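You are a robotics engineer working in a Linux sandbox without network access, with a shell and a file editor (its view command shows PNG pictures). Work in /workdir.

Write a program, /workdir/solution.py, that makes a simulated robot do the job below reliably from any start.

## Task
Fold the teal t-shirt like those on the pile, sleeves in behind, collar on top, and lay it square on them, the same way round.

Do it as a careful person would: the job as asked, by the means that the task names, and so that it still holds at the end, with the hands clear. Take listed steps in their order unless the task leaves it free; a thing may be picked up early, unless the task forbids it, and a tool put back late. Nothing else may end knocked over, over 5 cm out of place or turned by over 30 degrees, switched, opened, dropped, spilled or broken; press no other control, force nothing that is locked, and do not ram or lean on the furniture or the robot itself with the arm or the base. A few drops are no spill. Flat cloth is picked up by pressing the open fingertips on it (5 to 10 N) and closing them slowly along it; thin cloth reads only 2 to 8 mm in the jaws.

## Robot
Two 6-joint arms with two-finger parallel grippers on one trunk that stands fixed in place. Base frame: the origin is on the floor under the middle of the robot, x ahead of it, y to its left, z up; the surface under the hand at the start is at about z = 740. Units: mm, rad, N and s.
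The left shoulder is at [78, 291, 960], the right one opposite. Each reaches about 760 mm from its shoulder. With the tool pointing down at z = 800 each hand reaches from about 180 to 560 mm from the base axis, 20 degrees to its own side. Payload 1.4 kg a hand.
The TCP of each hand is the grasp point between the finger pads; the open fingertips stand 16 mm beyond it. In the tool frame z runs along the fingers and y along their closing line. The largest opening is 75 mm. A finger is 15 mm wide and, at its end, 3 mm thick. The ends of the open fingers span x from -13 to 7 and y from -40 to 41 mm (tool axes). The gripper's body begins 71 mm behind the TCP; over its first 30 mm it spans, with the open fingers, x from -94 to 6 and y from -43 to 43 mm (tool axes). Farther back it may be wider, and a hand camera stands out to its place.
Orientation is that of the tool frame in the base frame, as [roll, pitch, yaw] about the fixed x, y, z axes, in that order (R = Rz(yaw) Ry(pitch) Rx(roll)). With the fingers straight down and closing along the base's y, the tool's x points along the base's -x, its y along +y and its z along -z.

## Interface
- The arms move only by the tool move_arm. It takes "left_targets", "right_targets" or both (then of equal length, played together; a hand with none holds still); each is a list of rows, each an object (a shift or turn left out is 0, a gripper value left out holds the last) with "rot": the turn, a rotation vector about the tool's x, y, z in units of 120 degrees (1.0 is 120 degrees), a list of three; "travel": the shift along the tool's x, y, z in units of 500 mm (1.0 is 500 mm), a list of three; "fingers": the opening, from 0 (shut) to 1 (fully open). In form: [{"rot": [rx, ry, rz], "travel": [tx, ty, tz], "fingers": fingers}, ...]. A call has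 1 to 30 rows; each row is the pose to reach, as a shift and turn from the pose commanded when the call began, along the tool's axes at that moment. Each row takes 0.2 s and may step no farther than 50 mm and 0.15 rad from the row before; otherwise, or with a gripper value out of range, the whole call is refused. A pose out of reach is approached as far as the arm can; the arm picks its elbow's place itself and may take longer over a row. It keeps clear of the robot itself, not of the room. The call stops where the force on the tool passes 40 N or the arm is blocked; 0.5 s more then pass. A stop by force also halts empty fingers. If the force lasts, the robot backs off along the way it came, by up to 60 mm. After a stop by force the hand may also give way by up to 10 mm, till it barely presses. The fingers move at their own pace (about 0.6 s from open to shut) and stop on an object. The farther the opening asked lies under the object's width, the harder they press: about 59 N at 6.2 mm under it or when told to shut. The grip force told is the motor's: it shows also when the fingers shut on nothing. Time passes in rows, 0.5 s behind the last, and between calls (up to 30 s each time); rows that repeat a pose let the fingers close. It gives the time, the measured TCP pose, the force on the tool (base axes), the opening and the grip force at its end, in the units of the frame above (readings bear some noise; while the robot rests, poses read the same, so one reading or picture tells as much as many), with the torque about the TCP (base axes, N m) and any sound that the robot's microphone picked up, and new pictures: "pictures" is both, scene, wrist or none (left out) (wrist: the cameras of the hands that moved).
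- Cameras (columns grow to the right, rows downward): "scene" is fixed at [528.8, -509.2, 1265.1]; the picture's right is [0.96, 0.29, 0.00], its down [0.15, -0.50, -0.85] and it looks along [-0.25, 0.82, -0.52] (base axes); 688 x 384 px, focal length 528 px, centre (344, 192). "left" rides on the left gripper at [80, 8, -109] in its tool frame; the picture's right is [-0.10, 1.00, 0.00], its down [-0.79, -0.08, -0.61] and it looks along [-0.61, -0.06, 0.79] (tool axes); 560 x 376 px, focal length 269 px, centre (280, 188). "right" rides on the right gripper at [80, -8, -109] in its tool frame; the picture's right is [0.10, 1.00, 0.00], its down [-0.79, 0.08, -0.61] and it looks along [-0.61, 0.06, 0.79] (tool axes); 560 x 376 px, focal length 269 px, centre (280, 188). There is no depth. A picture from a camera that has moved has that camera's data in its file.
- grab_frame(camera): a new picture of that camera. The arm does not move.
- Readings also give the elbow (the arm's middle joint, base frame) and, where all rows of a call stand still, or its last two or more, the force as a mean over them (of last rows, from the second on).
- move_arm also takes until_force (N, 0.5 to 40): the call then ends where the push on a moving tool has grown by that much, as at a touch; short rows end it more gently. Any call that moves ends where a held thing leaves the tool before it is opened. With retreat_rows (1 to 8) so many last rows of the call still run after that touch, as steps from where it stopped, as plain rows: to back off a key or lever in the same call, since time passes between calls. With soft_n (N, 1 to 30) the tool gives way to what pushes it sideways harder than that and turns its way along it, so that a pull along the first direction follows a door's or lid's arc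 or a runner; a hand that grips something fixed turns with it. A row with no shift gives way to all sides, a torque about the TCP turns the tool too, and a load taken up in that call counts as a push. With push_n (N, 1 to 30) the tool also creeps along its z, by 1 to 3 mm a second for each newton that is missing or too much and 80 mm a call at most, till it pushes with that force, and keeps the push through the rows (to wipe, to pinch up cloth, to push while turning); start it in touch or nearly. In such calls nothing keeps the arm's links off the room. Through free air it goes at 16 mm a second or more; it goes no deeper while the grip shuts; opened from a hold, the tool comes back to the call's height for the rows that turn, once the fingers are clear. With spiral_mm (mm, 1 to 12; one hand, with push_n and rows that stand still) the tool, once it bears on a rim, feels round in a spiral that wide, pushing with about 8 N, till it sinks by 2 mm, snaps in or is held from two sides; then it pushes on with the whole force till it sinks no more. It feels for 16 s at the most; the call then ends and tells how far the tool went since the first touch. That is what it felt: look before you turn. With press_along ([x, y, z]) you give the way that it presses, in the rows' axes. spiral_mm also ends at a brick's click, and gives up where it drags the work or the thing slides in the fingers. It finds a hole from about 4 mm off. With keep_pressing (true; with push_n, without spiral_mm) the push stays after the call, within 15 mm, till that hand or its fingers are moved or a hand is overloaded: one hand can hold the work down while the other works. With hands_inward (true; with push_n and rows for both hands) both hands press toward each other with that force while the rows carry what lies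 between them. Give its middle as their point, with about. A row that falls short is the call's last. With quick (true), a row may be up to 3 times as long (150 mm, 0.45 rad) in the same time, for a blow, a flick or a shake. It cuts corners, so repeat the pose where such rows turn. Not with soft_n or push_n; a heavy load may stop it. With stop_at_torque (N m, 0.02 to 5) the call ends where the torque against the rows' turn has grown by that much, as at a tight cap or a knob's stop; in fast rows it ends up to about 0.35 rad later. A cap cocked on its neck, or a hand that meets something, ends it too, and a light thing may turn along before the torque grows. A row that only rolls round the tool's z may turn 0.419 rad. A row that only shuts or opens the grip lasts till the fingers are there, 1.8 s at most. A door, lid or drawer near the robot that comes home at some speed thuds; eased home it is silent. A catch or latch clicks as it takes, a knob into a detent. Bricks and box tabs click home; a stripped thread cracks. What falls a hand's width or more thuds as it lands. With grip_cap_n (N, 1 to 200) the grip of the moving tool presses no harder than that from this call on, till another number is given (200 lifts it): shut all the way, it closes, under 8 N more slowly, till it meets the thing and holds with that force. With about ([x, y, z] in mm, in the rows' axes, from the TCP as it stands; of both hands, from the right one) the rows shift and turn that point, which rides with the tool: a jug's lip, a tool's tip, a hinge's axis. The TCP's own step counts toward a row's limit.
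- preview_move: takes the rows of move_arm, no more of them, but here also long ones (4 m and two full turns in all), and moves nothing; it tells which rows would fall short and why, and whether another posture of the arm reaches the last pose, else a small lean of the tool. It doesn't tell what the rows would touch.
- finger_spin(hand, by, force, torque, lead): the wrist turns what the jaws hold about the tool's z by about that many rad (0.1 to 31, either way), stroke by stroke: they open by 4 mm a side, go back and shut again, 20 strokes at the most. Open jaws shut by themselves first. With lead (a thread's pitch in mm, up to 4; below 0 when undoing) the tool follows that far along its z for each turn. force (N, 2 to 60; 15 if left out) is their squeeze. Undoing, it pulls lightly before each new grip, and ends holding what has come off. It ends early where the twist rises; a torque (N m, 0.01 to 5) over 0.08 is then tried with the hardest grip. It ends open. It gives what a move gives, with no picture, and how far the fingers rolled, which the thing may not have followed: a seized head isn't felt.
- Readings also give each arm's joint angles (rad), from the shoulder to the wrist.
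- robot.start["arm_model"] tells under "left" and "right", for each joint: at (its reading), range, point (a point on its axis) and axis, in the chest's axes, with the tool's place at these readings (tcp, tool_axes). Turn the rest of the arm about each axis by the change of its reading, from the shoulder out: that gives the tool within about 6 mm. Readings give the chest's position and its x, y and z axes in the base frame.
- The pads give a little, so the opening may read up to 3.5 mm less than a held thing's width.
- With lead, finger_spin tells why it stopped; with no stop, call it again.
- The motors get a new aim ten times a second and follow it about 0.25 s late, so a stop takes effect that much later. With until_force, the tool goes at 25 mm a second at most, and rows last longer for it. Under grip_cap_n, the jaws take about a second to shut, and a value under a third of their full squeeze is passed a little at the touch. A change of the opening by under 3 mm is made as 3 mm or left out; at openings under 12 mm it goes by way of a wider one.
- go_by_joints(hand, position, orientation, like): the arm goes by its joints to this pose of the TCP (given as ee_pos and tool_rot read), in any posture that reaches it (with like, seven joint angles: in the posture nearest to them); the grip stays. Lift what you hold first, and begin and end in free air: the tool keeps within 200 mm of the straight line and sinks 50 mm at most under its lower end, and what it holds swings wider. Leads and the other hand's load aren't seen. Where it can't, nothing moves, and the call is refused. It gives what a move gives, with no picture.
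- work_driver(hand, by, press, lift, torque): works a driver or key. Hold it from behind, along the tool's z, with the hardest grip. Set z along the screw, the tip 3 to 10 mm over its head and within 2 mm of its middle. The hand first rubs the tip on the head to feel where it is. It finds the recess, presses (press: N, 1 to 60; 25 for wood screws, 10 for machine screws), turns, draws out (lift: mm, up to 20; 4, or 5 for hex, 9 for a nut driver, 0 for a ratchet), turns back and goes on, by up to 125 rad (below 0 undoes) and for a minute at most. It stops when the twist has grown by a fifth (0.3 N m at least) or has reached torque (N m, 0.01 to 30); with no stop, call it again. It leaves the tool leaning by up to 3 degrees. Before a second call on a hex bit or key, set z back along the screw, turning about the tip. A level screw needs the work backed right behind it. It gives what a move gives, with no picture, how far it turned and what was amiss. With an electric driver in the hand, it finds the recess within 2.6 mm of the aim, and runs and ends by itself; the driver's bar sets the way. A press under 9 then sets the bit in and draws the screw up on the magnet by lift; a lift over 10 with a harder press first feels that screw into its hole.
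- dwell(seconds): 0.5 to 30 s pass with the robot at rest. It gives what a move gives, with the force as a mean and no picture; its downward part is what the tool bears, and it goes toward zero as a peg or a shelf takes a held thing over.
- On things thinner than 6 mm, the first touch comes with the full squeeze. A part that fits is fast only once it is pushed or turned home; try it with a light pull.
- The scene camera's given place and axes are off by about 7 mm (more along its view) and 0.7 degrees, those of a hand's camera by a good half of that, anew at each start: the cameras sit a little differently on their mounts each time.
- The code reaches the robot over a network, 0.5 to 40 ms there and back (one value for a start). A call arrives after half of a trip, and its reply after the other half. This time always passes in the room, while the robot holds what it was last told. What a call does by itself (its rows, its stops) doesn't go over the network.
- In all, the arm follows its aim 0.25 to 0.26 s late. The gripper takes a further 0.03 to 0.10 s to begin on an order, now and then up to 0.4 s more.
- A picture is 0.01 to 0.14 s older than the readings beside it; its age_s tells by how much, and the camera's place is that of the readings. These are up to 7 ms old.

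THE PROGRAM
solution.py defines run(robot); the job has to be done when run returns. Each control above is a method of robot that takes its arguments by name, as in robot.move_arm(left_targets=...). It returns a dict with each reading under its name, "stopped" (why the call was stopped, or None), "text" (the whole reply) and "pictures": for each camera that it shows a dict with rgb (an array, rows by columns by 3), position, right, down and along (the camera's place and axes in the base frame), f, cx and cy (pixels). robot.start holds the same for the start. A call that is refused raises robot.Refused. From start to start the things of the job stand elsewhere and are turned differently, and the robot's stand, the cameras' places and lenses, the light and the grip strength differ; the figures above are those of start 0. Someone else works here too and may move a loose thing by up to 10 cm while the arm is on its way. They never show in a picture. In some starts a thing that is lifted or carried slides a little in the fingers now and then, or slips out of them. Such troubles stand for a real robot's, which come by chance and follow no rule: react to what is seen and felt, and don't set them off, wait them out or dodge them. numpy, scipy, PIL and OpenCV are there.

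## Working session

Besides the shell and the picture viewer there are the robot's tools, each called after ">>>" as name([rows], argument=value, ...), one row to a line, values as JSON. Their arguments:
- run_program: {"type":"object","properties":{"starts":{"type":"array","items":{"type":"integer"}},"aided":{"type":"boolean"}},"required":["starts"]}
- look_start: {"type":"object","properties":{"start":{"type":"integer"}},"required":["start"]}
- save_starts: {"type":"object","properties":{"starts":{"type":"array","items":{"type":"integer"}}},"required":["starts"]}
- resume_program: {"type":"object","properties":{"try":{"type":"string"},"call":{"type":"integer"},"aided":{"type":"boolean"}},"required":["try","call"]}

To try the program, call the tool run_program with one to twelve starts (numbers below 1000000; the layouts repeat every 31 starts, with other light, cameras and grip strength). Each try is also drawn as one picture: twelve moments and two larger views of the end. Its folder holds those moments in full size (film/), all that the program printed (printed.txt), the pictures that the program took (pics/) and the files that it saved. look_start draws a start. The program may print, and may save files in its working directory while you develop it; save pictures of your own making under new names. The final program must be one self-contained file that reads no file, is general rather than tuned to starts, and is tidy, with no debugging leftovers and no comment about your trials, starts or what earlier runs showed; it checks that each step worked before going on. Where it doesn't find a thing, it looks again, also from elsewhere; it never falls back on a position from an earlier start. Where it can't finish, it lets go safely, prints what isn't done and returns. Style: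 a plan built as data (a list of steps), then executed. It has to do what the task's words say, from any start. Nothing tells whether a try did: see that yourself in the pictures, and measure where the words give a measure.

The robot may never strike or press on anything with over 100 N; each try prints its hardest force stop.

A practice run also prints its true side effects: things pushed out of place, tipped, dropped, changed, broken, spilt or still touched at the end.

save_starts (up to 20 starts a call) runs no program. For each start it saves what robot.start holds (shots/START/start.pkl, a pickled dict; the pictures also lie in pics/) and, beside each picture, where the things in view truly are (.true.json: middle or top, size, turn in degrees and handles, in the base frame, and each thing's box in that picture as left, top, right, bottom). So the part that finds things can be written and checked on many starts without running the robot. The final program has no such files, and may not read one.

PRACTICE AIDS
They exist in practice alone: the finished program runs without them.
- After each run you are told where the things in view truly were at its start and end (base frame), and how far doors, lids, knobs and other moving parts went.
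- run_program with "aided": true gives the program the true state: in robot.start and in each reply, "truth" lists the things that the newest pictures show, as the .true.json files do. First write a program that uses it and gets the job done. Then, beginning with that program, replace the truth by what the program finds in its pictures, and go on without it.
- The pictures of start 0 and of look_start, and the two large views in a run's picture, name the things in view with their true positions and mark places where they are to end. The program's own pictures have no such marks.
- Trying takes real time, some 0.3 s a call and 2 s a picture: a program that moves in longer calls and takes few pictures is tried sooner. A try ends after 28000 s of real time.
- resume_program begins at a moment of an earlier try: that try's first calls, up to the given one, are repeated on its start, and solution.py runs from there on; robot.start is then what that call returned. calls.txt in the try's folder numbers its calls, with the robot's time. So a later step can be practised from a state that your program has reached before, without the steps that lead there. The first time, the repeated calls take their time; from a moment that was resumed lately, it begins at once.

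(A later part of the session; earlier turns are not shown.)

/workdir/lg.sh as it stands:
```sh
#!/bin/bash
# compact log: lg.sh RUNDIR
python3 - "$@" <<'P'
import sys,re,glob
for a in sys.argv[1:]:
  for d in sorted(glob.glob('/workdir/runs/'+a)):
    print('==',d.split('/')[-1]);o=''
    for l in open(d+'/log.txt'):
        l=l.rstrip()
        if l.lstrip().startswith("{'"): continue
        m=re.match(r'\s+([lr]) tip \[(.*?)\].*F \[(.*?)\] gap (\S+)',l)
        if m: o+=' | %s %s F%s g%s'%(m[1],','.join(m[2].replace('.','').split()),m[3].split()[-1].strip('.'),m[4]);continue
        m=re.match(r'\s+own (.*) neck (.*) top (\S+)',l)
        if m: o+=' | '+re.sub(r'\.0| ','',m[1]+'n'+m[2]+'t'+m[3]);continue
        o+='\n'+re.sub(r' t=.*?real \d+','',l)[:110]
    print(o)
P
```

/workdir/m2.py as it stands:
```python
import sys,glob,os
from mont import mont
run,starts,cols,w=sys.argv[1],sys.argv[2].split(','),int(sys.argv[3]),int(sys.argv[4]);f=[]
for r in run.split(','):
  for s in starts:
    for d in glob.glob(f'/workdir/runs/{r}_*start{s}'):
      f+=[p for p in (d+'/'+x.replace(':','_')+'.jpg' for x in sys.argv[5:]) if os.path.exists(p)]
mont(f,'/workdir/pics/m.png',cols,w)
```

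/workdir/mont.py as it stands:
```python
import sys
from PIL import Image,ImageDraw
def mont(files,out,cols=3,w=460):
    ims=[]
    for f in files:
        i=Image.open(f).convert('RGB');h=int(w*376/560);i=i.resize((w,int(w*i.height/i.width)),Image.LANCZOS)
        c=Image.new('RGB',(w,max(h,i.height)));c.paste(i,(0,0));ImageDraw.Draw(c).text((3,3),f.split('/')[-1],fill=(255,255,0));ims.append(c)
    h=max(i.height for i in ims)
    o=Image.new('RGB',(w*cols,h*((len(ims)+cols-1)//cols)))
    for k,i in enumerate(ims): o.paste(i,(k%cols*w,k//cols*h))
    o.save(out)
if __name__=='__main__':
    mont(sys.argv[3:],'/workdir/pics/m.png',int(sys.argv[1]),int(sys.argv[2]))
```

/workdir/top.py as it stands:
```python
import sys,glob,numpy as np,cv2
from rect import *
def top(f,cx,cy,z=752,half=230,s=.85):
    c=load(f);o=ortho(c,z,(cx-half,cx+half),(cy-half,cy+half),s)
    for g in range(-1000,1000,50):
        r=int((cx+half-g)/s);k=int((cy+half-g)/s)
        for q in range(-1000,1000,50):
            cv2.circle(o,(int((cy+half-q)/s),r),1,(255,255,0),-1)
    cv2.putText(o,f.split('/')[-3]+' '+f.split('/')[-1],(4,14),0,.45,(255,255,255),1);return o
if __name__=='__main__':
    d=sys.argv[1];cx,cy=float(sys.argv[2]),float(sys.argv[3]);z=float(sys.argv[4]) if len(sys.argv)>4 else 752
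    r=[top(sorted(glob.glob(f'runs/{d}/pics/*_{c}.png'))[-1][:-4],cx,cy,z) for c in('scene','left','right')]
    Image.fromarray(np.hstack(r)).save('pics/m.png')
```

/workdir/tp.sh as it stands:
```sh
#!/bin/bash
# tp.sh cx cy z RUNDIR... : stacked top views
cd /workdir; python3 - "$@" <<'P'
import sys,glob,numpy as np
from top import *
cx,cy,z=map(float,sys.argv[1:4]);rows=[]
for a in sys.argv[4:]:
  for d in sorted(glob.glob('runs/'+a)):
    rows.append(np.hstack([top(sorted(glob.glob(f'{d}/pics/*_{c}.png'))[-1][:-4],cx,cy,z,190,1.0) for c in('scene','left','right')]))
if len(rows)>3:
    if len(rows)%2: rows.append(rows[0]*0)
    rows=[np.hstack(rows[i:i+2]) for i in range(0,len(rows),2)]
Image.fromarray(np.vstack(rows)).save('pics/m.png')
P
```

View /workdir/pics/m.png

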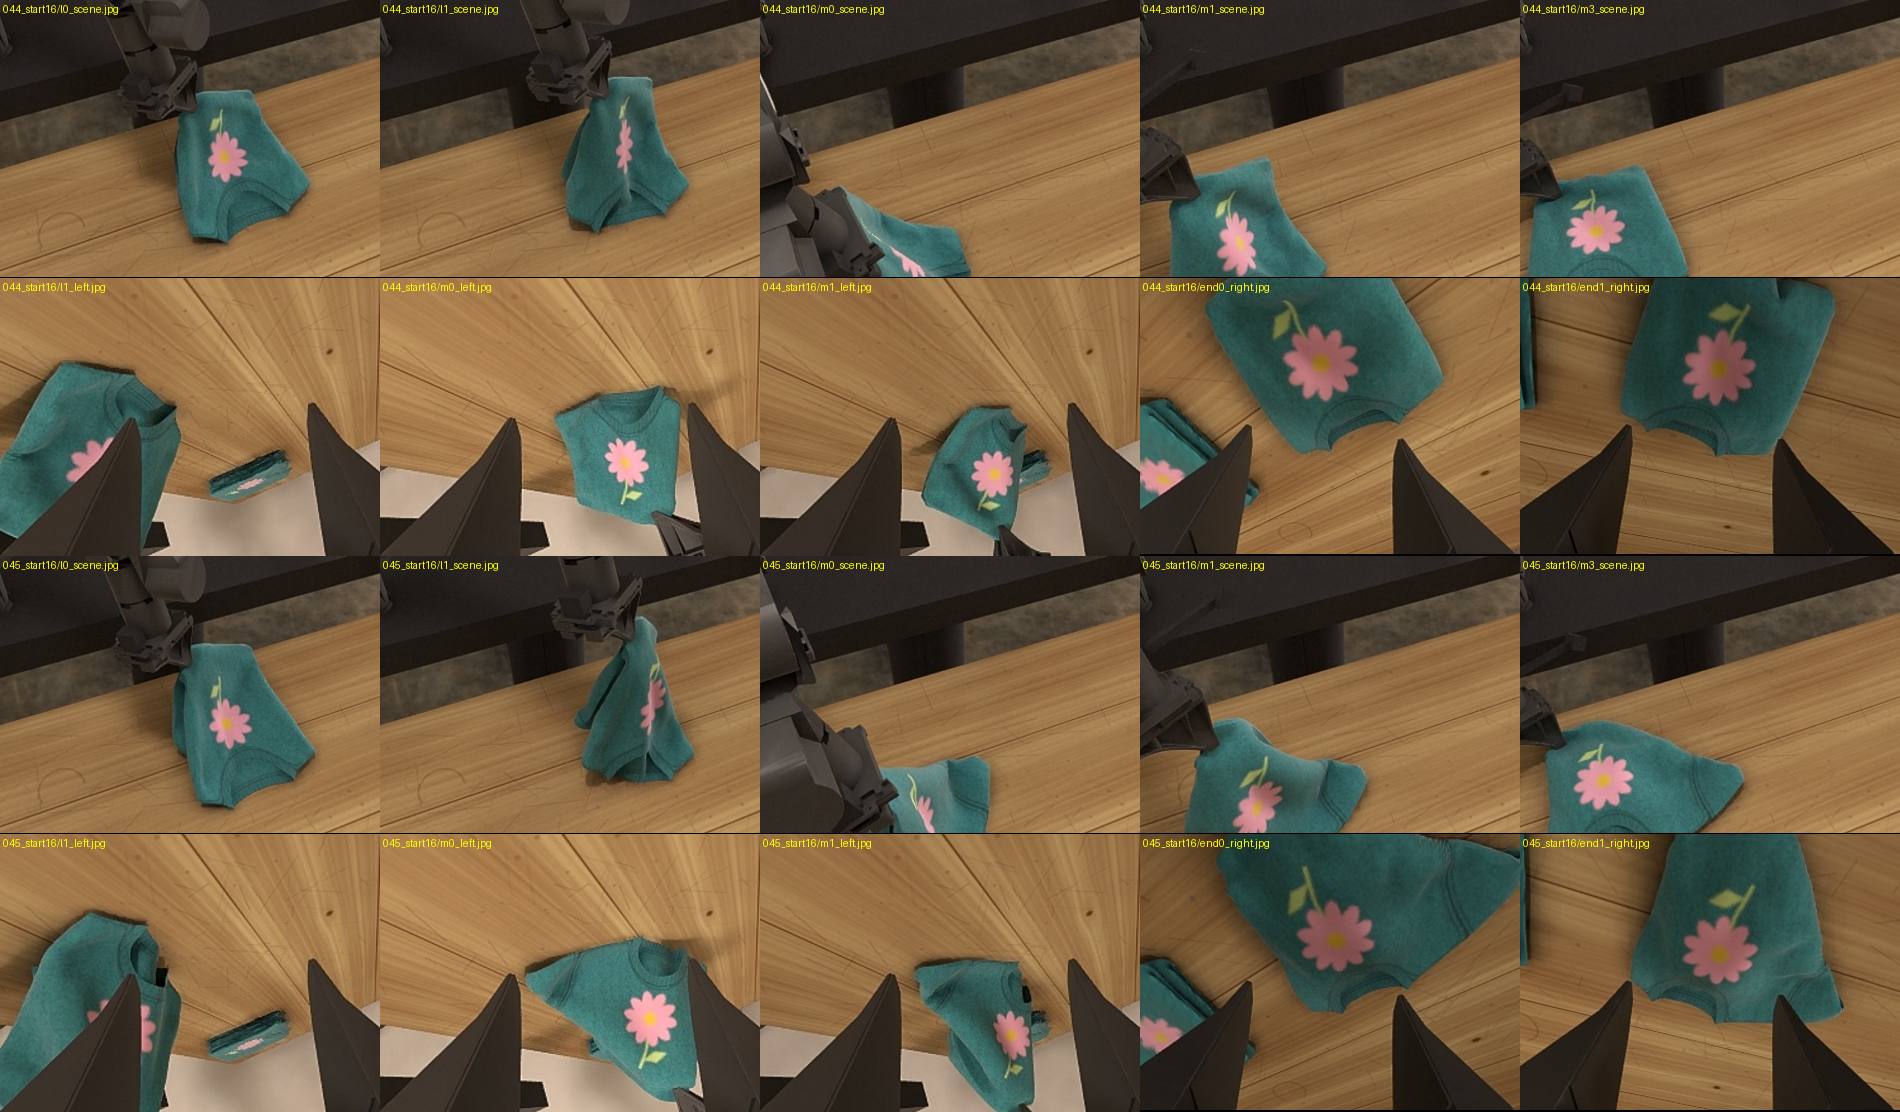

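```bash
cd /workdir; ./lg.sh 019* | grep -vE "^(NOTE|tf|frame)" | cut -c1-190; ./tp.sh 440 0 748 019_start11 019_start12 019_start8 019_start16
```

```text
== 019_start0

Ppinch call 4 | l 272,99,741 F15 g2.7 | r 303,-108,741 F12 g3.0 | [[237,134,748],[281,-152,748],[629,-210,743],[560,288,743]]n[683,51,742]t756
Ppull call 5 | l 238,95,750 F2 g2.4 | r 269,-115,751 F1 g3.0 | [[202,131,743],[247,-158,743],[598,-214,743],[528,282,743]]n[649,45,742]t762
P call 9 | l 299,114,1025 F-2 g74.7 | r 298,-81,1026 F-1 g75.0 | [[201,134,743],[241,-166,742],[593,-215,742],[528,282,743]]n[649,45,742]t756
first -1 [221. -16. 740.] 8.111359868886298 [221.         -11.76707445 740.        ]
Apinch call 13 | l 263,-102,745 F5 g0.0 | r 635,-46,754 F4 g2.1 | [[195,129,740],[253,-185,742],[612,-200,743],[521,275,743]]n[648,46,742]t755
Aup call 14 | l 238,42,934 F0 g0.0 | r 598,95,924 F-1 g2.1 | [[204,103,741],[379,-167,742],[638,28,772],[521,275,742]]n[629,103,813]t917
Adown call 15 | l 247,-119,759 F1 g0.0 | r 616,-114,761 F2 g2.1 | [[217,110,742],[376,-168,742],[643,-18,744],[556,225,744]]n[644,-18,750]t778
A call 19 | l 349,145,1028 F0 g75.0 | r 352,-168,1032 F2 g74.7 | [[217,110,742],[376,-168,742],[643,-18,745],[556,225,744]]n[644,-17,751]t778
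Bpinch call 23 | l 625,65,749 F4 g3.3 | r 250,41,743 F8 g3.9 | [[226,103,742],[352,-160,742],[644,-16,743],[580,208,746]]n[648,-16,749]t778
Bup call 24 | l 628,-78,930 F-1 g3.3 | r 265,-111,926 F-0 g3.9 | [[244,-96,849],[299,-176,742],[613,18,746],[600,-39,781]]n[655,-78,833]t938
Bdown call 25 | l 617,80,756 F-0 g3.3 | r 249,49,750 F0 g3.9 | [[241,-36,741],[291,-163,745],[610,27,741],[601,-40,755]]n[647,-4,742]t782
B call 29 | l 362,117,1035 F1 g75.0 | r 360,-192,1026 F-0 g75.0 | [[242,-36,742],[292,-163,744],[610,26,741],[601,-41,754]]n[649,-8,742]t779
H0 call 31 | l 411,43,766 F4 g60.0 | r 464,-157,767 F2 g60.0
H1 call 32 stopped in row 6 (left hand): the force on the tool passed its limit at 40 N (the readings are from | l 426,16,767 F3 g60.0 | r 464,-136,772 F2 g60.0 | [[242,-36,742],[292,-163,74
H2 call 33 | l 427,-14,769 F3 g2.1 | r 446,-104,757 F-2 g0.0 | [[244,-32,742],[292,-163,744],[606,27,741],[600,-41,754]]n[645,-5,742]t779
Hup call 34 | l 540,18,981 F-1 g1.8 | r 569,-88,979 F-1 g0.0 | [[533,64,799],[397,-59,742],[598,30,744],[550,36,787]]n[570,9,746]t984
Hdown call 35 | l 323,-33,768 F0 g1.8 | r 343,-137,761 F-1 g0.0 | [[458,52,743],[400,-67,741],[597,26,745],[484,27,749]]n[559,13,748]t797
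H call 39 | l 347,97,1026 F-2 g74.7 | r 349,-217,1026 F2 g74.7 | [[459,52,743],[400,-67,742],[597,26,745],[485,27,747]]n[560,13,748]t797
== 019_start10

first -1 [225.5  52.5 740. ] 4.955448940052241 [225.5   0.  740. ]
Apinch call 4 | l 263,-37,742 F10 g0.0 | r 636,-1,747 F4 g3.1 | [[206,198,742],[255,-129,743],[611,-150,742],[539,322,742]]n[655,88,742]t757
Aup call 5 | l 248,110,928 F1 g0.0 | r 612,140,921 F-1 g3.1 | [[215,164,743],[404,-106,742],[653,131,766],[541,321,742]]n[644,154,830]t928
Adown call 6 | l 252,-106,752 F1 g0.0 | r 623,-105,757 F2 g3.1 | [[263,178,744],[399,-110,742],[667,22,744],[592,229,750]]n[659,-22,754]t772
A call 10 | l 355,158,1024 F-2 g74.5 | r 359,-156,1028 F2 g74.5 | [[263,178,744],[399,-110,742],[668,21,744],[593,229,749]]n[659,-23,753]t772
Bpinch call 14 | l 654,65,744 F3 g2.0 | r 285,97,748 F10 g2.7 | [[259,169,744],[384,-105,742],[669,21,744],[616,218,748]]n[660,-23,753]t771
Bup call 15 | l 631,-79,933 F-1 g2.0 | r 268,-46,927 F1 g2.7 | [[250,-39,849],[321,-100,742],[644,36,746],[604,-34,785]]n[655,-88,838]t937
Bdown call 16 | l 654,78,768 F2 g2.0 | r 286,113,755 F2 g2.7 | [[258,49,742],[315,-94,742],[644,37,745],[611,-22,748]]n[668,-15,749]t781
B call 20 | l 379,151,1033 F2 g74.9 | r 375,-165,1025 F-3 g74.5 | [[258,47,742],[316,-94,742],[645,37,745],[611,-22,748]]n[669,-18,742]t780
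H0 call 22 | l 448,80,764 F2 g60.1 | r 458,-119,772 F3 g59.7
H1 call 23 stopped in row 5 (right hand): the force on the tool passed its limit at 40 N (the readings are fro | l 449,53,765 F-0 g60.1 | r 462,-104,773 F1 g59.7 | [[258,47,742],[316,-94,742
H2 call 24 | l 450,24,770 F1 g0.0 | r 454,-67,767 F-0 g0.0 | [[258,47,742],[316,-94,742],[645,37,744],[611,-22,748]]n[669,-18,742]t780
Hup call 25 | l 572,34,987 F0 g0.0 | r 573,-71,983 F-0 g0.0 | [[258,47,742],[316,-94,742],[645,37,744],[611,-22,748]]n[669,-18,742]t780
Hdown call 26 | l 339,32,763 F-2 g0.0 | r 342,-77,761 F-5 g0.0 | [[258,47,742],[316,-94,742],[645,37,744],[611,-22,748]]n[669,-18,742]t780
H call 30 | l 361,135,1029 F2 g74.9 | r 361,-178,1029 F3 g74.5 | [[258,47,742],[316,-94,742],[645,37,745],[611,-22,748]]n[669,-18,742]t780
== 019_start11

first -1 [206.  15. 740.] 3.0335744591957625 [215.   0. 740.]
Apinch call 4 | l 243,-77,749 F10 g4.1 | r 616,-53,751 F6 g3.4 | [[193,163,742],[223,-136,743],[578,-198,743],[531,276,743]]n[639,35,742]t760
Aup call 5 | l 231,73,928 F0 g4.0 | r 594,94,914 F-2 g3.3 | [[183,173,742],[206,52,869],[549,61,772],[530,267,743]]n[619,82,803]t936
Adown call 6 | l 241,-105,757 F2 g4.1 | r 612,-101,757 F2 g3.3 | [[198,138,749],[218,-51,742],[567,26,741],[539,239,743]]n[635,-4,742]t760
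A call 10 | l 343,158,1024 F-2 g74.9 | r 348,-154,1028 F1 g75.0 | [[198,138,748],[218,-51,742],[567,26,741],[539,239,742]]n[635,-4,742]t758
Bpinch call 14 | l 599,77,746 F3 g3.4 | r 229,68,744 F8 g3.5 | [[199,125,748],[218,-51,741],[567,26,741],[548,224,745]]n[636,12,742]t760
Bup call 15 | l 595,-65,928 F-2 g3.4 | r 237,-82,928 F1 g3.5 | [[205,-74,859],[217,-51,742],[565,25,742],[552,-21,781]]n[629,-73,865]t943
Bdown call 16 | l 597,92,766 F2 g3.4 | r 229,78,754 F1 g3.5 | [[208,10,742],[217,-51,741],[565,25,741],[556,-38,745]]n[631,26,743]t777
B call 20 | l 336,140,1035 F3 g74.9 | r 336,-174,1025 F-3 g74.6 | [[208,10,742],[217,-51,742],[565,25,741],[556,-38,745]]n[631,25,742]t767
H0 call 22 stopped in row 8 (left hand): the force on the tool passed its limit at 40 N (the readings are from | l 401,105,771 F-0 g59.9 | r 428,-97,773 F-2 g59.6
H1 call 23 stopped in row 6 (right hand): the force on the tool passed its limit at 40 N (the readings are fro | l 410,74,771 F-0 g59.8 | r 429,-71,768 F0 g59.6 | [[208,10,742],[217,-51,742]
H2 call 24 | l 409,46,769 F2 g2.1 | r 419,-42,765 F-1 g2.5 | [[210,12,742],[218,-51,741],[562,25,741],[550,-37,745]]n[626,22,742]t774
Hup call 25 | l 529,66,980 F1 g2.1 | r 539,-38,979 F0 g2.4 | [[501,66,774],[513,-61,777],[535,-5,816],[509,47,781]]n[568,-1,773]t980
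Hdown call 26 | l 301,42,765 F-1 g2.0 | r 311,-64,765 F-2 g2.4 | [[462,72,757],[480,-79,741],[477,-17,746],[475,52,745]]n[517,6,742]t784
H call 30 | l 325,156,1025 F-1 g74.7 | r 325,-155,1029 F-2 g74.7 | [[463,72,756],[480,-79,741],[478,-17,746],[475,52,744]]n[517,5,742]t784
== 019_start12

Ppinch call 4 | l 282,231,740 F20 g2.8 | r 287,20,743 F10 g3.2 | [[251,258,753],[262,-19,749],[600,-121,743],[592,382,743]]n[684,132,742]t757
Ppull call 5 | l 246,234,747 F-1 g2.8 | r 254,18,751 F1 g3.2 | [[214,262,753],[228,-20,744],[569,-115,743],[556,385,743]]n[650,137,742]t762
P call 9 | l 296,223,1025 F-4 g74.8 | r 296,30,1024 F-1 g75.2 | [[215,280,749],[224,-24,742],[568,-116,742],[556,385,743]]n[650,137,742]t757
first -1 [219.5 128.  740. ] 1.197646714608398 [219.5   0.  740. ]
Apinch call 13 | l 253,32,742 F8 g3.6 | r 624,49,753 F3 g1.6 | [[210,268,751],[228,-19,742],[576,-98,743],[547,382,743]]n[649,139,742]t757
Aup call 14 | l 245,186,933 F-2 g3.6 | r 610,193,940 F1 g1.6 | [[202,272,750],[215,173,880],[558,176,785],[542,370,743]]n[631,193,831]t947
Adown call 15 | l 250,-107,760 F0 g3.6 | r 621,-100,767 F2 g1.6 | [[209,129,756],[218,-57,741],[565,38,748],[546,241,745]]n[636,0,742]t770
A call 19 | l 348,159,1028 F-2 g75.2 | r 347,-157,1027 F1 g75.2 | [[209,129,756],[218,-57,741],[565,38,747],[547,241,744]]n[636,0,742]t762
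Bpinch call 23 | l 612,80,752 F4 g3.2 | r 249,61,744 F8 g3.6 | [[210,113,755],[218,-57,742],[566,38,745],[551,227,746]]n[640,5,742]t767
Bup call 24 | l 612,-63,927 F1 g3.2 | r 254,-91,930 F-0 g3.6 | [[214,-83,868],[210,-57,742],[559,38,745],[561,-37,775]]n[633,-53,827]t946
Bdown call 25 | l 607,95,761 F1 g3.2 | r 243,70,755 F1 g3.6 | [[215,9,742],[211,-55,742],[559,40,741],[566,-33,745]]n[633,12,742]t771
B call 29 | l 351,141,1035 F1 g75.2 | r 347,-178,1030 F-2 g75.2 | [[215,9,742],[211,-55,742],[559,40,741],[566,-33,745]]n[632,12,742]t764
H0 call 31 | l 406,94,766 F4 g60.0 | r 428,-102,768 F2 g60.0
H1 call 32 stopped in row 4 (right hand): the force on the tool passed its limit at 40 N (the readings are fro | l 412,73,768 F-2 g60.0 | r 432,-90,769 F-2 g60.0 | [[215,9,742],[211,-55,742]
H2 call 33 | l 411,39,769 F2 g2.4 | r 417,-51,763 F-2 g0.0 | [[216,11,742],[211,-55,742],[558,40,741],[566,-33,745]]n[631,12,742]t775
Hup call 34 | l 529,56,978 F0 g2.0 | r 537,-49,982 F0 g0.0 | [[531,97,786],[374,28,742],[554,42,741],[519,34,791]]n[544,67,757]t981
Hdown call 35 | l 303,40,763 F-3 g2.0 | r 309,-70,762 F-2 g0.0 | [[451,100,747],[358,17,741],[546,35,744],[470,21,764]]n[521,52,748]t800
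H call 39 | l 325,151,1025 F-4 g75.2 | r 324,-164,1028 F1 g74.4 | [[452,101,746],[359,18,741],[546,35,743],[473,21,762]]n[521,51,747]t800
== 019_start15

first -1 [221.  -51.5 740. ] 17.49575787718643 [221.         -42.48094441 740.        ]
Apinch call 4 | l 280,-135,744 F7 g0.0 | r 629,-20,739 F3 g1.6 | [[164,73,742],[293,-234,742],[644,-166,743],[453,282,742]]n[629,84,742]t751
Aup call 5 | l 230,11,929 F1 g0.0 | r 575,119,915 F0 g1.6 | [[177,49,749],[425,-164,743],[621,82,784],[453,282,742]]n[598,135,815]t926
Adown call 6 | l 251,-152,756 F2 g0.0 | r 618,-146,758 F1 g1.6 | [[215,77,749],[406,-180,742],[658,-16,748],[539,193,752]]n[644,-37,755]t780
A call 10 | l 351,113,1023 F-3 g74.5 | r 352,-200,1029 F2 g74.5 | [[215,78,749],[406,-180,742],[658,-17,748],[540,195,749]]n[643,-38,755]t782
Bpinch call 14 | l 624,39,752 F3 g3.8 | r 251,9,746 F13 g3.2 | [[217,58,752],[385,-181,742],[658,-14,747],[563,185,747]]n[647,-31,754]t785
Bup call 15 | l 626,-104,937 F-3 g3.8 | r 265,-139,929 F-1 g3.2 | [[237,-134,884],[329,-195,742],[615,5,748],[584,-63,777]]n[658,-107,850]t942
Bdown call 16 | l 615,56,758 F-0 g3.8 | r 247,18,752 F2 g3.2 | [[220,-10,742],[320,-187,749],[615,6,747],[576,-66,750]]n[644,-19,742]t777
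B call 20 | l 360,93,1034 F4 g74.5 | r 359,-221,1030 F-4 g74.8 | [[222,-13,742],[321,-188,747],[614,6,747],[575,-67,750]]n[646,-20,742]t776
H0 call 22 | l 412,36,772 F8 g59.4 | r 458,-166,776 F7 g59.7
H1 call 23 stopped in row 4 (left hand): the force on the tool passed its limit at 40 N (the readings are from | l 424,26,774 F-0 g59.7 | r 458,-163,781 F1 g59.7 | [[222,-13,742],[321,-188,7
H2 call 24 | l 423,-23,768 F2 g0.0 | r 441,-110,756 F-2 g0.0 | [[222,-13,742],[321,-188,748],[614,6,747],[575,-67,750]]n[646,-20,742]t776
Hup call 25 | l 538,9,983 F0 g0.0 | r 562,-96,976 F-0 g0.0 | [[222,-13,742],[321,-188,747],[614,6,747],[575,-67,750]]n[646,-20,742]t776
Hdown call 26 | l 314,-36,761 F0 g0.0 | r 338,-141,758 F-2 g0.0 | [[222,-13,742],[321,-188,747],[614,6,747],[575,-67,750]]n[646,-20,742]t776
H call 30 | l 343,89,1024 F-2 g74.8 | r 342,-224,1024 F0 g75.1 | [[222,-13,742],[323,-190,745],[614,6,747],[575,-67,750]]n[646,-21,742]t776
== 019_start16

Ppinch call 4 | l 335,-35,744 F8 g2.7 | r 425,-217,740 F9 g1.9 | [[290,-14,748],[422,-267,751],[768,-212,743],[545,238,743]]n[737,53,742]t757
Ppull call 5 | l 208,-66,751 F1 g2.7 | r 300,-257,749 F2 g1.9 | [[165,-45,729],[291,-307,747],[641,-260,743],[433,194,743]]n[618,4,742]t762
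P call 9 | l 372,49,1024 F-2 g74.9 | r 371,-144,1030 F-2 g74.5 | [[194,-29,697],[290,-308,745],[640,-261,743],[433,194,743]]n[618,4,742]t754
first 1 [ 242.  -168.5  740. ] 24.644549367750834 [235.   0. 740.]
Apinch call 13 | l 568,73,747 F4 g4.2 | r 232,-73,742 F11 g4.2 | [[189,-34,709],[282,-300,744],[633,-248,743],[446,183,743]]n[611,18,742]t763
Aup call 14 | l 619,-53,928 F-0 g3.8 | r 292,-209,925 F-1 g3.8 | [[244,-217,853],[272,-288,742],[623,-225,743],[546,-63,765]]n[633,-46,853]t939
Adown call 15 | l 630,104,759 F1 g3.8 | r 263,106,755 F1 g4.2 | [[218,40,742],[218,-123,745],[560,-219,743],[563,-42,741]]n[646,34,744]t766
A call 19 | l 364,159,1033 F2 g74.9 | r 367,-158,1026 F0 g74.9 | [[218,40,742],[218,-124,745],[560,-219,743],[563,-42,741]]n[646,34,742]t762
Bpinch call 23 | l 251,-49,744 F8 g3.8 | r 620,-53,749 F5 g3.8 | [[221,39,742],[224,-111,746],[573,-199,744],[565,-44,741]]n[648,22,742]t761
Bup call 24 | l 253,99,927 F0 g3.4 | r 613,89,926 F-1 g3.4 | [[213,36,742],[223,78,863],[567,53,778],[560,-43,743]]n[640,90,840]t940
Bdown call 25 | l 246,-63,751 F1 g3.4 | r 615,-67,758 F1 g3.8 | [[215,36,742],[220,-4,742],[577,57,746],[560,-44,741]]n[640,12,742]t764
B call 29 | l 351,193,1028 F-1 g74.5 | r 351,-119,1031 F1 g74.9 | [[215,36,742],[220,-4,742],[576,57,745],[560,-44,741]]n[640,13,742]t763
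H0 call 31 | l 427,114,770 F4 g59.3 | r 425,-91,772 F5 g59.7
H1 call 32 stopped in row 5 (right hand): the force on the tool passed its limit at 40 N (the readings are fro | l 432,97,771 F0 g59.7 | r 434,-76,774 F-0 g59.7 | [[215,36,742],[220,-4,742],
H2 call 33 | l 425,60,768 F0 g0.0 | r 420,-29,769 F2 g0.0 | [[215,36,742],[220,-4,742],[576,57,745],[560,-44,741]]n[640,13,742]t763
Hup call 34 | l 541,67,983 F0 g0.0 | r 540,-37,982 F0 g0.0 | [[215,36,742],[220,-4,742],[576,57,745],[560,-44,741]]n[640,13,742]t763
Hdown call 35 | l 315,71,763 F-1 g0.0 | r 310,-39,764 F-3 g0.0 | [[215,36,742],[220,-4,742],[576,57,745],[560,-44,741]]n[640,13,742]t763
H call 39 | l 331,172,1026 F1 g74.9 | r 331,-141,1028 F2 g74.9 | [[215,36,742],[220,-4,742],[576,57,745],[560,-44,741]]n[640,13,742]t763
== 019_start20

first 1 [245.5 -50.  740. ] 9.14763264399833 [235.          12.31972703 740.        ]
Apinch call 4 | l 632,95,754 F7 g3.7 | r 262,51,745 F9 g4.1 | [[226,100,748],[262,-186,746],[616,-234,743],[562,233,748]]n[675,26,742]t761
Aup call 5 | l 640,-46,925 F-1 g3.4 | r 285,-100,926 F0 g3.7 | [[250,-98,869],[254,-186,742],[612,-220,743],[591,-18,770]]n[671,-27,823]t939
Adown call 6 | l 633,110,763 F2 g3.4 | r 264,117,755 F2 g3.7 | [[236,70,742],[231,-115,753],[575,-217,743],[587,-12,742]]n[665,28,742]t768
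A call 10 | l 368,167,1028 F-1 g75.1 | r 363,-145,1024 F0 g74.8 | [[239,70,742],[231,-115,753],[576,-217,742],[588,-10,742]]n[663,35,742]t762
Bpinch call 14 | l 266,-51,747 F10 g2.4 | r 634,-53,749 F3 g3.7 | [[239,70,742],[241,-104,753],[591,-195,745],[588,-12,741]]n[664,21,742]t762
Bup call 15 | l 269,104,928 F0 g2.4 | r 629,91,925 F-1 g3.4 | [[239,70,742],[255,99,840],[600,83,781],[586,-11,743]]n[659,92,838]t936
Bdown call 16 | l 261,-56,752 F1 g2.4 | r 628,-67,759 F-0 g3.4 | [[240,70,742],[263,48,746],[606,61,745],[587,-12,741]]n[656,11,742]t775
B call 20 | l 366,197,1028 F-2 g74.8 | r 369,-115,1033 F2 g75.1 | [[240,70,742],[264,48,745],[605,61,745],[587,-12,741]]n[654,9,742]t773
H0 call 22 | l 455,136,770 F3 g59.8 | r 422,-68,767 F5 g59.8
H1 call 23 stopped in row 3 (right hand): the force on the tool passed its limit at 40 N (the readings are fro | l 455,133,773 F1 g59.8 | r 426,-60,768 F0 g59.8 | [[240,70,742],[264,48,745],
H2 call 24 | l 444,81,758 F-0 g0.0 | r 431,-8,769 F3 g0.0 | [[240,70,742],[264,48,745],[605,61,745],[587,-12,741]]n[654,9,742]t777
Hup call 25 | l 563,72,974 F0 g0.0 | r 550,-31,983 F1 g0.0 | [[240,70,742],[264,48,745],[605,61,745],[587,-12,741]]n[654,9,742]t775
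Hdown call 26 | l 336,103,758 F0 g0.0 | r 321,-4,762 F-3 g0.0 | [[240,70,742],[264,48,746],[605,61,745],[587,-12,741]]n[654,9,742]t775
H call 30 | l 347,192,1025 F2 g75.1 | r 347,-121,1025 F1 g75.1 | [[240,70,742],[264,48,746],[605,61,745],[587,-12,741]]n[654,9,742]t775
== 019_start8

first -1 [202.5  55.5 740. ] 8.821505139501278 [215.   0. 740.]
Apinch call 4 | l 247,-35,745 F10 g4.1 | r 617,31,754 F6 g3.2 | [[174,198,742],[237,-96,747],[592,-118,744],[498,347,742]]n[631,115,742]t761
Aup call 5 | l 222,115,928 F0 g4.0 | r 579,173,926 F-0 g3.2 | [[160,196,742],[198,102,854],[542,141,781],[496,331,743]]n[603,163,820]t938
Adown call 6 | l 241,-104,753 F1 g4.0 | r 611,-98,758 F2 g3.2 | [[198,138,750],[220,-24,742],[577,32,741],[540,242,742]]n[636,-8,742]t761
A call 10 | l 344,157,1023 F-2 g75.1 | r 346,-154,1029 F2 g75.1 | [[198,139,749],[220,-24,742],[577,32,741],[541,242,742]]n[635,-8,742]t764
Bpinch call 14 | l 603,78,752 F6 g4.1 | r 228,63,744 F9 g2.9 | [[204,122,753],[221,-23,741],[577,33,741],[556,218,742]]n[638,10,742]t763
Bup call 15 | l 597,-64,921 F-2 g4.1 | r 237,-80,927 F-0 g2.9 | [[210,-60,862],[215,-24,742],[572,31,742],[553,-38,766]]n[629,-50,830]t941
Bdown call 16 | l 596,92,759 F-0 g4.1 | r 228,78,753 F1 g2.9 | [[211,15,742],[215,-23,742],[573,31,741],[562,-34,745]]n[629,17,742]t768
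B call 20 | l 337,139,1034 F2 g74.9 | r 335,-173,1024 F-1 g74.5 | [[211,14,742],[215,-23,742],[573,31,741],[562,-34,745]]n[628,17,742]t769
H0 call 22 | l 407,109,770 F4 g59.8 | r 421,-92,771 F1 g59.6
H1 call 23 stopped in row 5 (left hand): the force on the tool passed its limit at 40 N (the readings are from | l 418,89,773 F0 g59.8 | r 422,-61,772 F0 g59.6 | [[211,14,742],[215,-23,742],
H2 call 24 | l 409,49,769 F2 g0.0 | r 416,-39,769 F-0 g2.9 | [[211,14,742],[215,-23,742],[572,30,741],[557,-34,745]]n[626,14,742]t776
Hup call 25 | l 527,63,982 F1 g0.0 | r 533,-41,979 F-1 g2.9 | [[353,-28,750],[538,-72,776],[564,-10,807],[533,-37,741]]n[590,-68,784]t978
Hdown call 26 | l 297,54,763 F-4 g0.0 | r 308,-53,767 F-0 g2.9 | [[312,-33,742],[479,-83,751],[474,-1,768],[536,-33,741]]n[506,-69,762]t806
H call 30 | l 320,161,1027 F0 g75.1 | r 320,-151,1027 F1 g75.1 | [[312,-33,743],[480,-84,750],[476,-1,767],[536,-33,741]]n[506,-69,758]t808
```

```bash
cd /workdir && python3 m2.py 019 11,12,8,16 6 320 Apinch:left Apinch:right A:left Bpinch:left Bpinch:right B:right
```

```text
(no output)
```

View /workdir/pics/m.png

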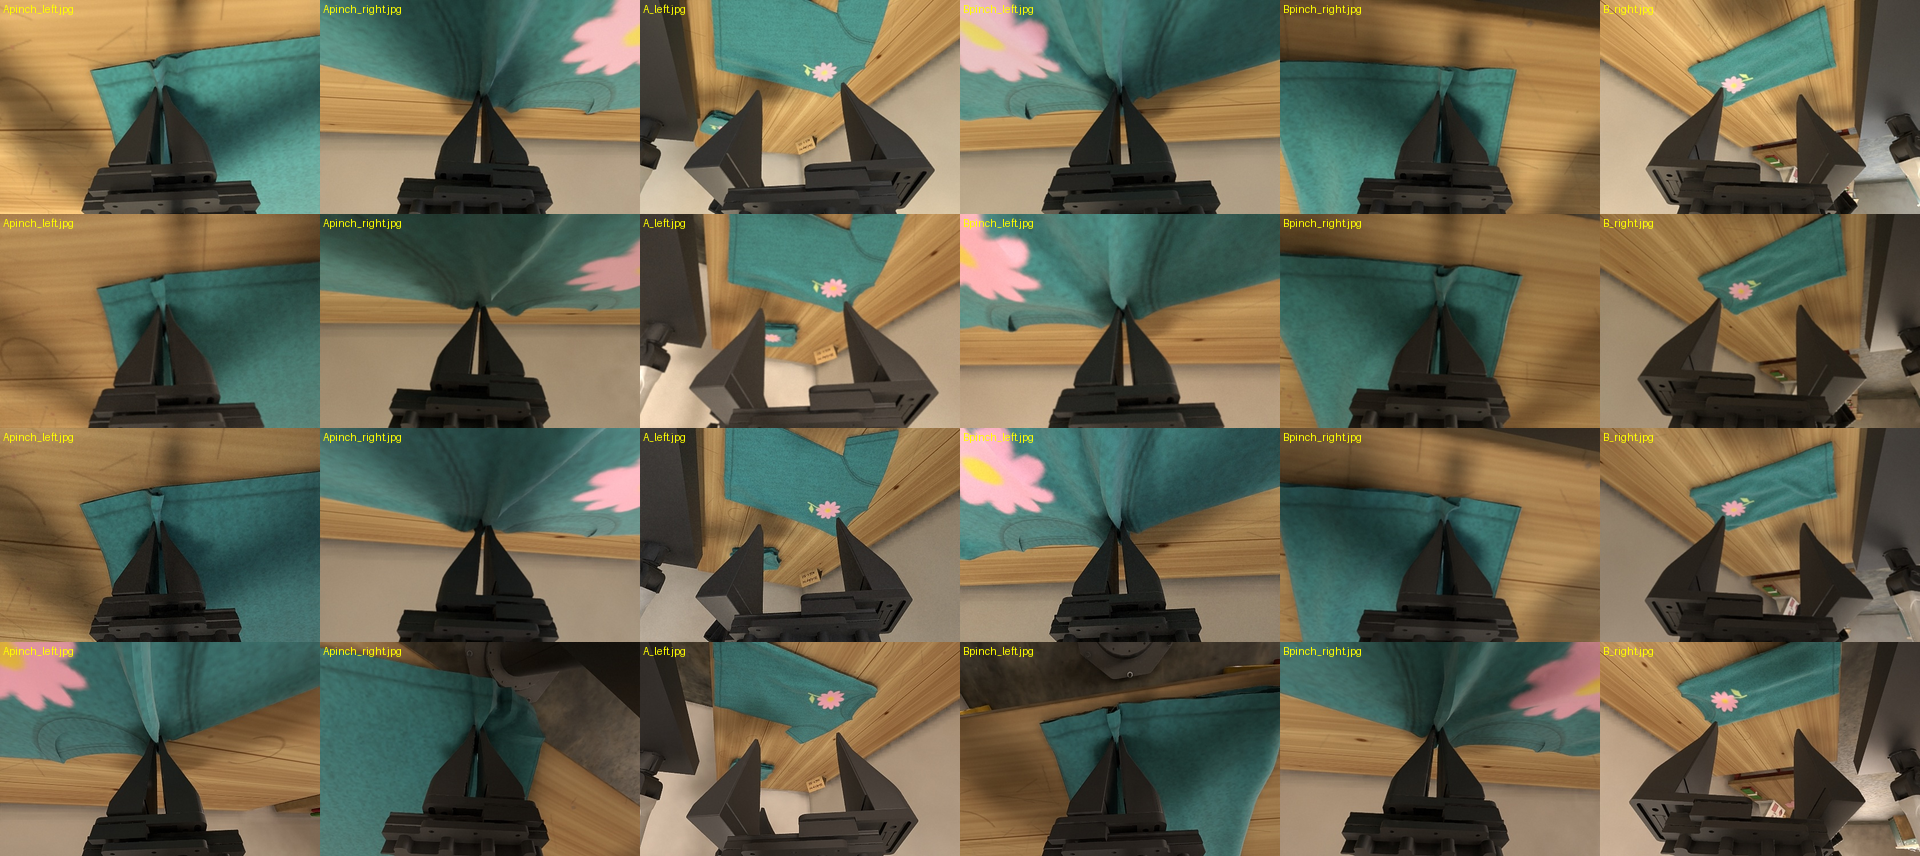

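```bash
cd /workdir; time python3 v4.py | cut -c1-250; grep -h " err " runs/019_start1[12]/log.txt | head -30
```

```text
['joint', 'mt', 'mr'] chi2 pct [ 12.8  29.9  78.1 199.2]
['worldrot', 'shift', 'mt', 'mr'] chi2 pct [  20.8   65.   250.6 1251. ]
['jrot', 'shift', 'mt', 'mr'] chi2 pct [ 16.   38.9 103.  320.2]
['joint', 'grav', 'mt', 'mr'] chi2 pct [ 10.1  27.3  64.9 136.2]
['joint', 'worldrot', 'mt', 'mr'] chi2 pct [ 10.1  22.3  60.1 135.7]
['joint', 'toolrot', 'mt', 'mr'] chi2 pct [ 12.7  30.   78.5 199.1]
['joint', 'baserot', 'shift', 'mt', 'mr'] chi2 pct [ 7.6 18.9 37.9 68.7]
['joint', 'grav', 'baserot', 'shift', 'mt', 'mr'] chi2 pct [ 7.1 15.2 31.1 54.9]
['joint', 'grav', 'worldrot', 'shift', 'mt', 'mr'] chi2 pct [ 6.2 12.6 29.9 52. ]
['worldrot', 'shift', 'lin', 'lint', 'mt', 'mr'] chi2 pct [  8.1  20.2  62.9 221.6]
['joint', 'grav', 'baserot', 'shift', 'worldrot', 'toolrot', 'lin', 'lint', 'mt', 'mr'] chi2 pct [ 4.   8.7 18.7 40. ]
0 left 30.1 [-0.9, -0.2, 0.1, -0.4, -1.6, -0.0, -0.7, 1.1, 0.4, 3.6, 1.3, 0.6, 0.3, -4.5, 0.1, 0.4, -0.1, 0.5, 0.8, -2.7, 0.2, 0.3] [15, 22, 18, 32, 73, 2, 4, 14, 32, 36, 10, 51, 24, 35, 26, 22, 60, 42, 55, 38, 3, 40, 90, 28, 153, 2]
0 right 23.5 [-0.2, 0.7, -2.2, 2.9, 0.7, -1.0, 1.2, 0.4, -0.8, 2.3, -1.8, 0.8, 0.4, -0.1, -0.3, 0.3, -0.2, 0.5, 0.9, -4.0, -0.9, -0.3] [25, 4, 67, 4, 22, 22, 11, 53, 6, 6, 38, 86, 16, 487, 166, 11, 16, 397, 835, 164, 18, 40, 127, 30, 10, 10]
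8 left 55.6 [-0.6, -0.1, -1.1, 3.2, 0.7, 0.3, 1.9, -0.1, 1.0, 2.2, -2.2, 6.0, 3.0, -0.2, 0.3, 0.1, -0.2, -0.3, 0.3, -4.5, 1.4, 0.3] [25, 40, 42, 105, 252, 89, 9, 13, 8, 14, 20, 20, 39, 171, 663, 17, 313, 9967, 83, 431, 2752, 1729, 70, 33, 37, 87]
8 right 41.7 [-0.8, 0.1, -1.7, 1.7, 0.1, -1.6, 0.3, 1.2, -0.6, 3.2, -0.3, 4.4, -3.4, -0.6, 0.2, 0.1, 0.0, 0.9, 1.2, -4.2, -1.1, -0.5] [6, 3, 7, 27, 24, 36, 172, 20, 72, 3, 9, 90, 4, 87, 76, 16, 15, 96, 292, 51, 65, 110, 46, 56, 57, 38]
10 left 26.2 [-0.4, -0.1, 0.4, -2.7, -2.0, -1.2, -1.2, 1.2, 0.1, 2.2, 2.0, 2.8, -2.6, -2.2, 0.1, 0.2, 0.2, -0.3, 0.1, 2.9, -1.2, -0.2] [91, 6, 56, 5, 21, 13, 4, 7, 9, 82, 3, 14, 37, 43, 53, 32, 18, 28, 43, 22, 6, 38, 24, 53, 158, 37]
10 right 16.5 [0.5, -0.6, -0.9, -0.3, 1.5, -0.7, -0.5, 1.4, 0.1, 2.5, 1.0, 0.8, -2.6, -2.6, -0.1, 0.0, -0.0, 0.9, 1.2, -1.5, -0.9, -0.1] [16, 4, 41, 16, 12, 11, 65, 26, 17, 3, 39, 28, 6, 37, 30, 3, 9, 116, 261, 16, 8, 17, 9, 63, 7, 20]
11 left 24.4 [0.4, 0.2, 0.6, -1.1, 1.4, -0.3, -1.0, 0.4, 1.0, 3.4, 1.5, -1.9, -2.1, -0.3, -0.3, 0.1, 0.0, 0.3, 0.7, -1.3, 1.3, 0.1] [42, 10, 9, 8, 113, 4, 15, 8, 30, 69, 22, 24, 25, 28, 46, 15, 137, 12, 17, 52, 17, 54, 103, 72, 193, 7]
11 right 32.8 [-0.8, -0.3, -0.5, 1.6, 0.0, 1.0, 0.2, 1.0, -0.6, 1.4, -0.0, 3.8, -3.1, -6.6, -0.5, 0.3, 0.1, 1.0, 1.3, -4.8, 0.4, -0.5] [58, 22, 9, 35, 16, 13, 73, 7, 18, 5, 28, 82, 15, 71, 35, 31, 4, 10, 94, 84, 81, 102, 52, 121, 171, 1]
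15 left 30.1 [-0.6, 0.0, -0.5, 1.1, -0.2, -3.6, -0.3, 1.0, 0.4, 3.0, 0.5, 3.6, -1.1, 3.1, 0.1, -0.2, 0.3, 0.9, 0.7, -4.2, 1.4, 0.4] [31, 6, 10, 30, 45, 7, 6, 7, 63, 32, 5, 76, 30, 7, 11, 3, 43, 25, 48, 92, 32, 6, 94, 44, 79, 3]
15 right 10.4 [1.4, -1.7, -0.5, -2.7, 2.3, 1.3, -0.8, 1.8, 0.6, 3.6, 2.1, 3.8, 1.5, 2.9, -0.5, -0.0, 0.0, 0.3, 0.5, 2.9, -1.5, 0.3] [17, 4, 9, 3, 16, 6, 12, 89, 5, 3, 11, 12, 2, 10, 22, 8, 2, 115, 3, 5, 11, 62, 33, 37, 3, 11]
20 left 99.9 [-0.2, 1.5, -1.9, 3.0, 2.2, 0.1, -0.5, 1.9, -0.0, 3.9, 0.1, -6.2, 4.7, 4.2, 0.3, 0.1, -0.1, 1.1, 1.4, -4.0, 0.5, 0.5] [666, 2, 41, 17, 257, 105, 3, 38, 80, 25, 101, 3708, 10770, 3, 34, 4, 599, 8386, 248, 382, 149, 600, 503, 17, 99, 2]
20 right 17.9 [-0.1, -1.1, -0.0, 0.4, 0.1, 1.2, 0.6, 0.4, 0.1, 3.5, -0.2, 1.4, -2.3, -1.4, -0.2, -0.1, -0.0, 0.2, 0.6, -3.3, -1.2, -0.2] [17, 18, 34, 15, 15, 38, 10, 62, 3, 106, 89, 55, 11, 66, 63, 13, 4, 40, 121, 41, 18, 8, 13, 19, 6, 8]
['joint', 'grav', 'mt', 'mr'] chi2 pct [ 10.1  27.3  64.9 136.2]
    l tip [243. -77. 749.] err [ 2. -1. 27.] [-1.  0.  0.] F [-2.  5. 10.] gap 4.1 14.3
    r tip [616. -53. 751.] err [13.  3. 29.] [ 1. -3. -0.] F [-3. -2.  6.] gap 3.4 14.8
    l tip [231.  73. 928.] err [ 1. -1. -2.] [-0. -0.  0.] F [ 2. -2.  0.] gap 4.0 13.8
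    r tip [594.  94. 914.] err [ -3.  -0. -15.] [-1.  2.  1.] F [-2. -1. -2.] gap 3.3 14.2
    l tip [ 241. -105.  757.] err [-1.  2.  9.] [-0. -0. -0.] F [-4.  7.  2.] gap 4.1 14.3
    r tip [ 612. -101.  757.] err [2. 5. 9.] [ 1. -1.  0.] F [-8. -0.  2.] gap 3.3 14.2
    l tip [ 343.  158. 1024.] err [-2.  2. -5.] [1. 0. 0.] F [ 1.  1. -2.] gap 74.9 0.0
    r tip [ 348. -154. 1028.] err [ 3.  2. -1.] [ 0.  0. -0.] F [2. 1. 1.] gap 75.0 0.2
    l tip [599.  77. 746.] err [ 5. -4. 23.] [-1. -2. -0.] F [-3.  1.  3.] gap 3.4 14.5
    r tip [229.  68. 744.] err [-2.  3. 22.] [1. 1. 0.] F [-0. -2.  8.] gap 3.5 16.1
    l tip [595. -65. 928.] err [-7.  4. -1.] [ 0.  1. -1.] F [-4.  3. -2.] gap 3.4 14.8
    r tip [237. -82. 928.] err [ 2.  3. -2.] [-0. -0.  0.] F [3. 4. 1.] gap 3.5 15.8
    l tip [597.  92. 766.] err [ 1. -4. 17.] [-1. -1. -0.] F [ 0. -1.  2.] gap 3.4 14.2
    r tip [229.  78. 754.] err [ 1. -2.  6.] [ 0. -0.  1.] F [-2. -6.  1.] gap 3.5 15.8
    l tip [ 336.  140. 1035.] err [1. 3. 5.] [-1. -0.  0.] F [ 3. -1.  3.] gap 74.9 0.0
    r tip [ 336. -174. 1025.] err [ 1.  1. -5.] [-1.  0.  0.] F [-0.  0. -3.] gap 74.6 0.1
    l tip [401. 105. 771.] err [0. 0. 0.] [0. 0. 0.] F [ 0.  0. -0.] gap 59.9 0.0
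    r tip [428. -97. 773.] err [0. 0. 0.] [0. 0. 0.] F [ 1.  1. -2.] gap 59.6 0.0
    l tip [410.  74. 771.] err [0. 0. 0.] [0. 0. 0.] F [-0. -2. -0.] gap 59.8 0.0
    r tip [429. -71. 768.] err [0. 0. 0.] [0. 0. 0.] F [ 1. -0.  0.] gap 59.6 0.1
    l tip [409.  46. 769.] err [-0.  2.  3.] [-0. -0.  0.] F [-1.  2.  2.] gap 2.1 56.0
    r tip [419. -42. 765.] err [ 0. -1. -1.] [ 0.  0. -0.] F [ 3. -0. -1.] gap 2.5 56.1
    l tip [529.  66. 980.] err [ 1. -1.  0.] [1. 0. 1.] F [-5. -1.  1.] gap 2.1 56.4
    r tip [539. -38. 979.] err [ 0.  0. -1.] [-1. -0. -0.] F [-5.  0.  0.] gap 2.4 56.0
    l tip [301.  42. 765.] err [ 2. -0. -0.] [-0.  0.  0.] F [ 2.  1. -1.] gap 2.0 56.2
    r tip [311. -64. 765.] err [ 0. -1. -0.] [0. 1. 0.] F [ 3. -0. -2.] gap 2.4 55.6
    l tip [ 325.  156. 1025.] err [ 1. -1. -4.] [0. 1. 1.] F [-0.  0. -1.] gap 74.7 0.0
    r tip [ 325. -155. 1029.] err [ 1. -1.  0.] [ 0.  1. -1.] F [-1. -1. -2.] gap 74.7 0.0
    l tip [282. 231. 740.] err [ 2. -2. 18.] [-0.  0. -0.] F [-0.  1. 20.] gap 2.8 55.6
    r tip [287.  20. 743.] err [ 2.  7. 21.] [ 2. -0.  0.] F [ 0. -1. 10.] gap 3.2 55.6
real	0m3.287s
user	0m2.939s
sys	0m0.364s
```

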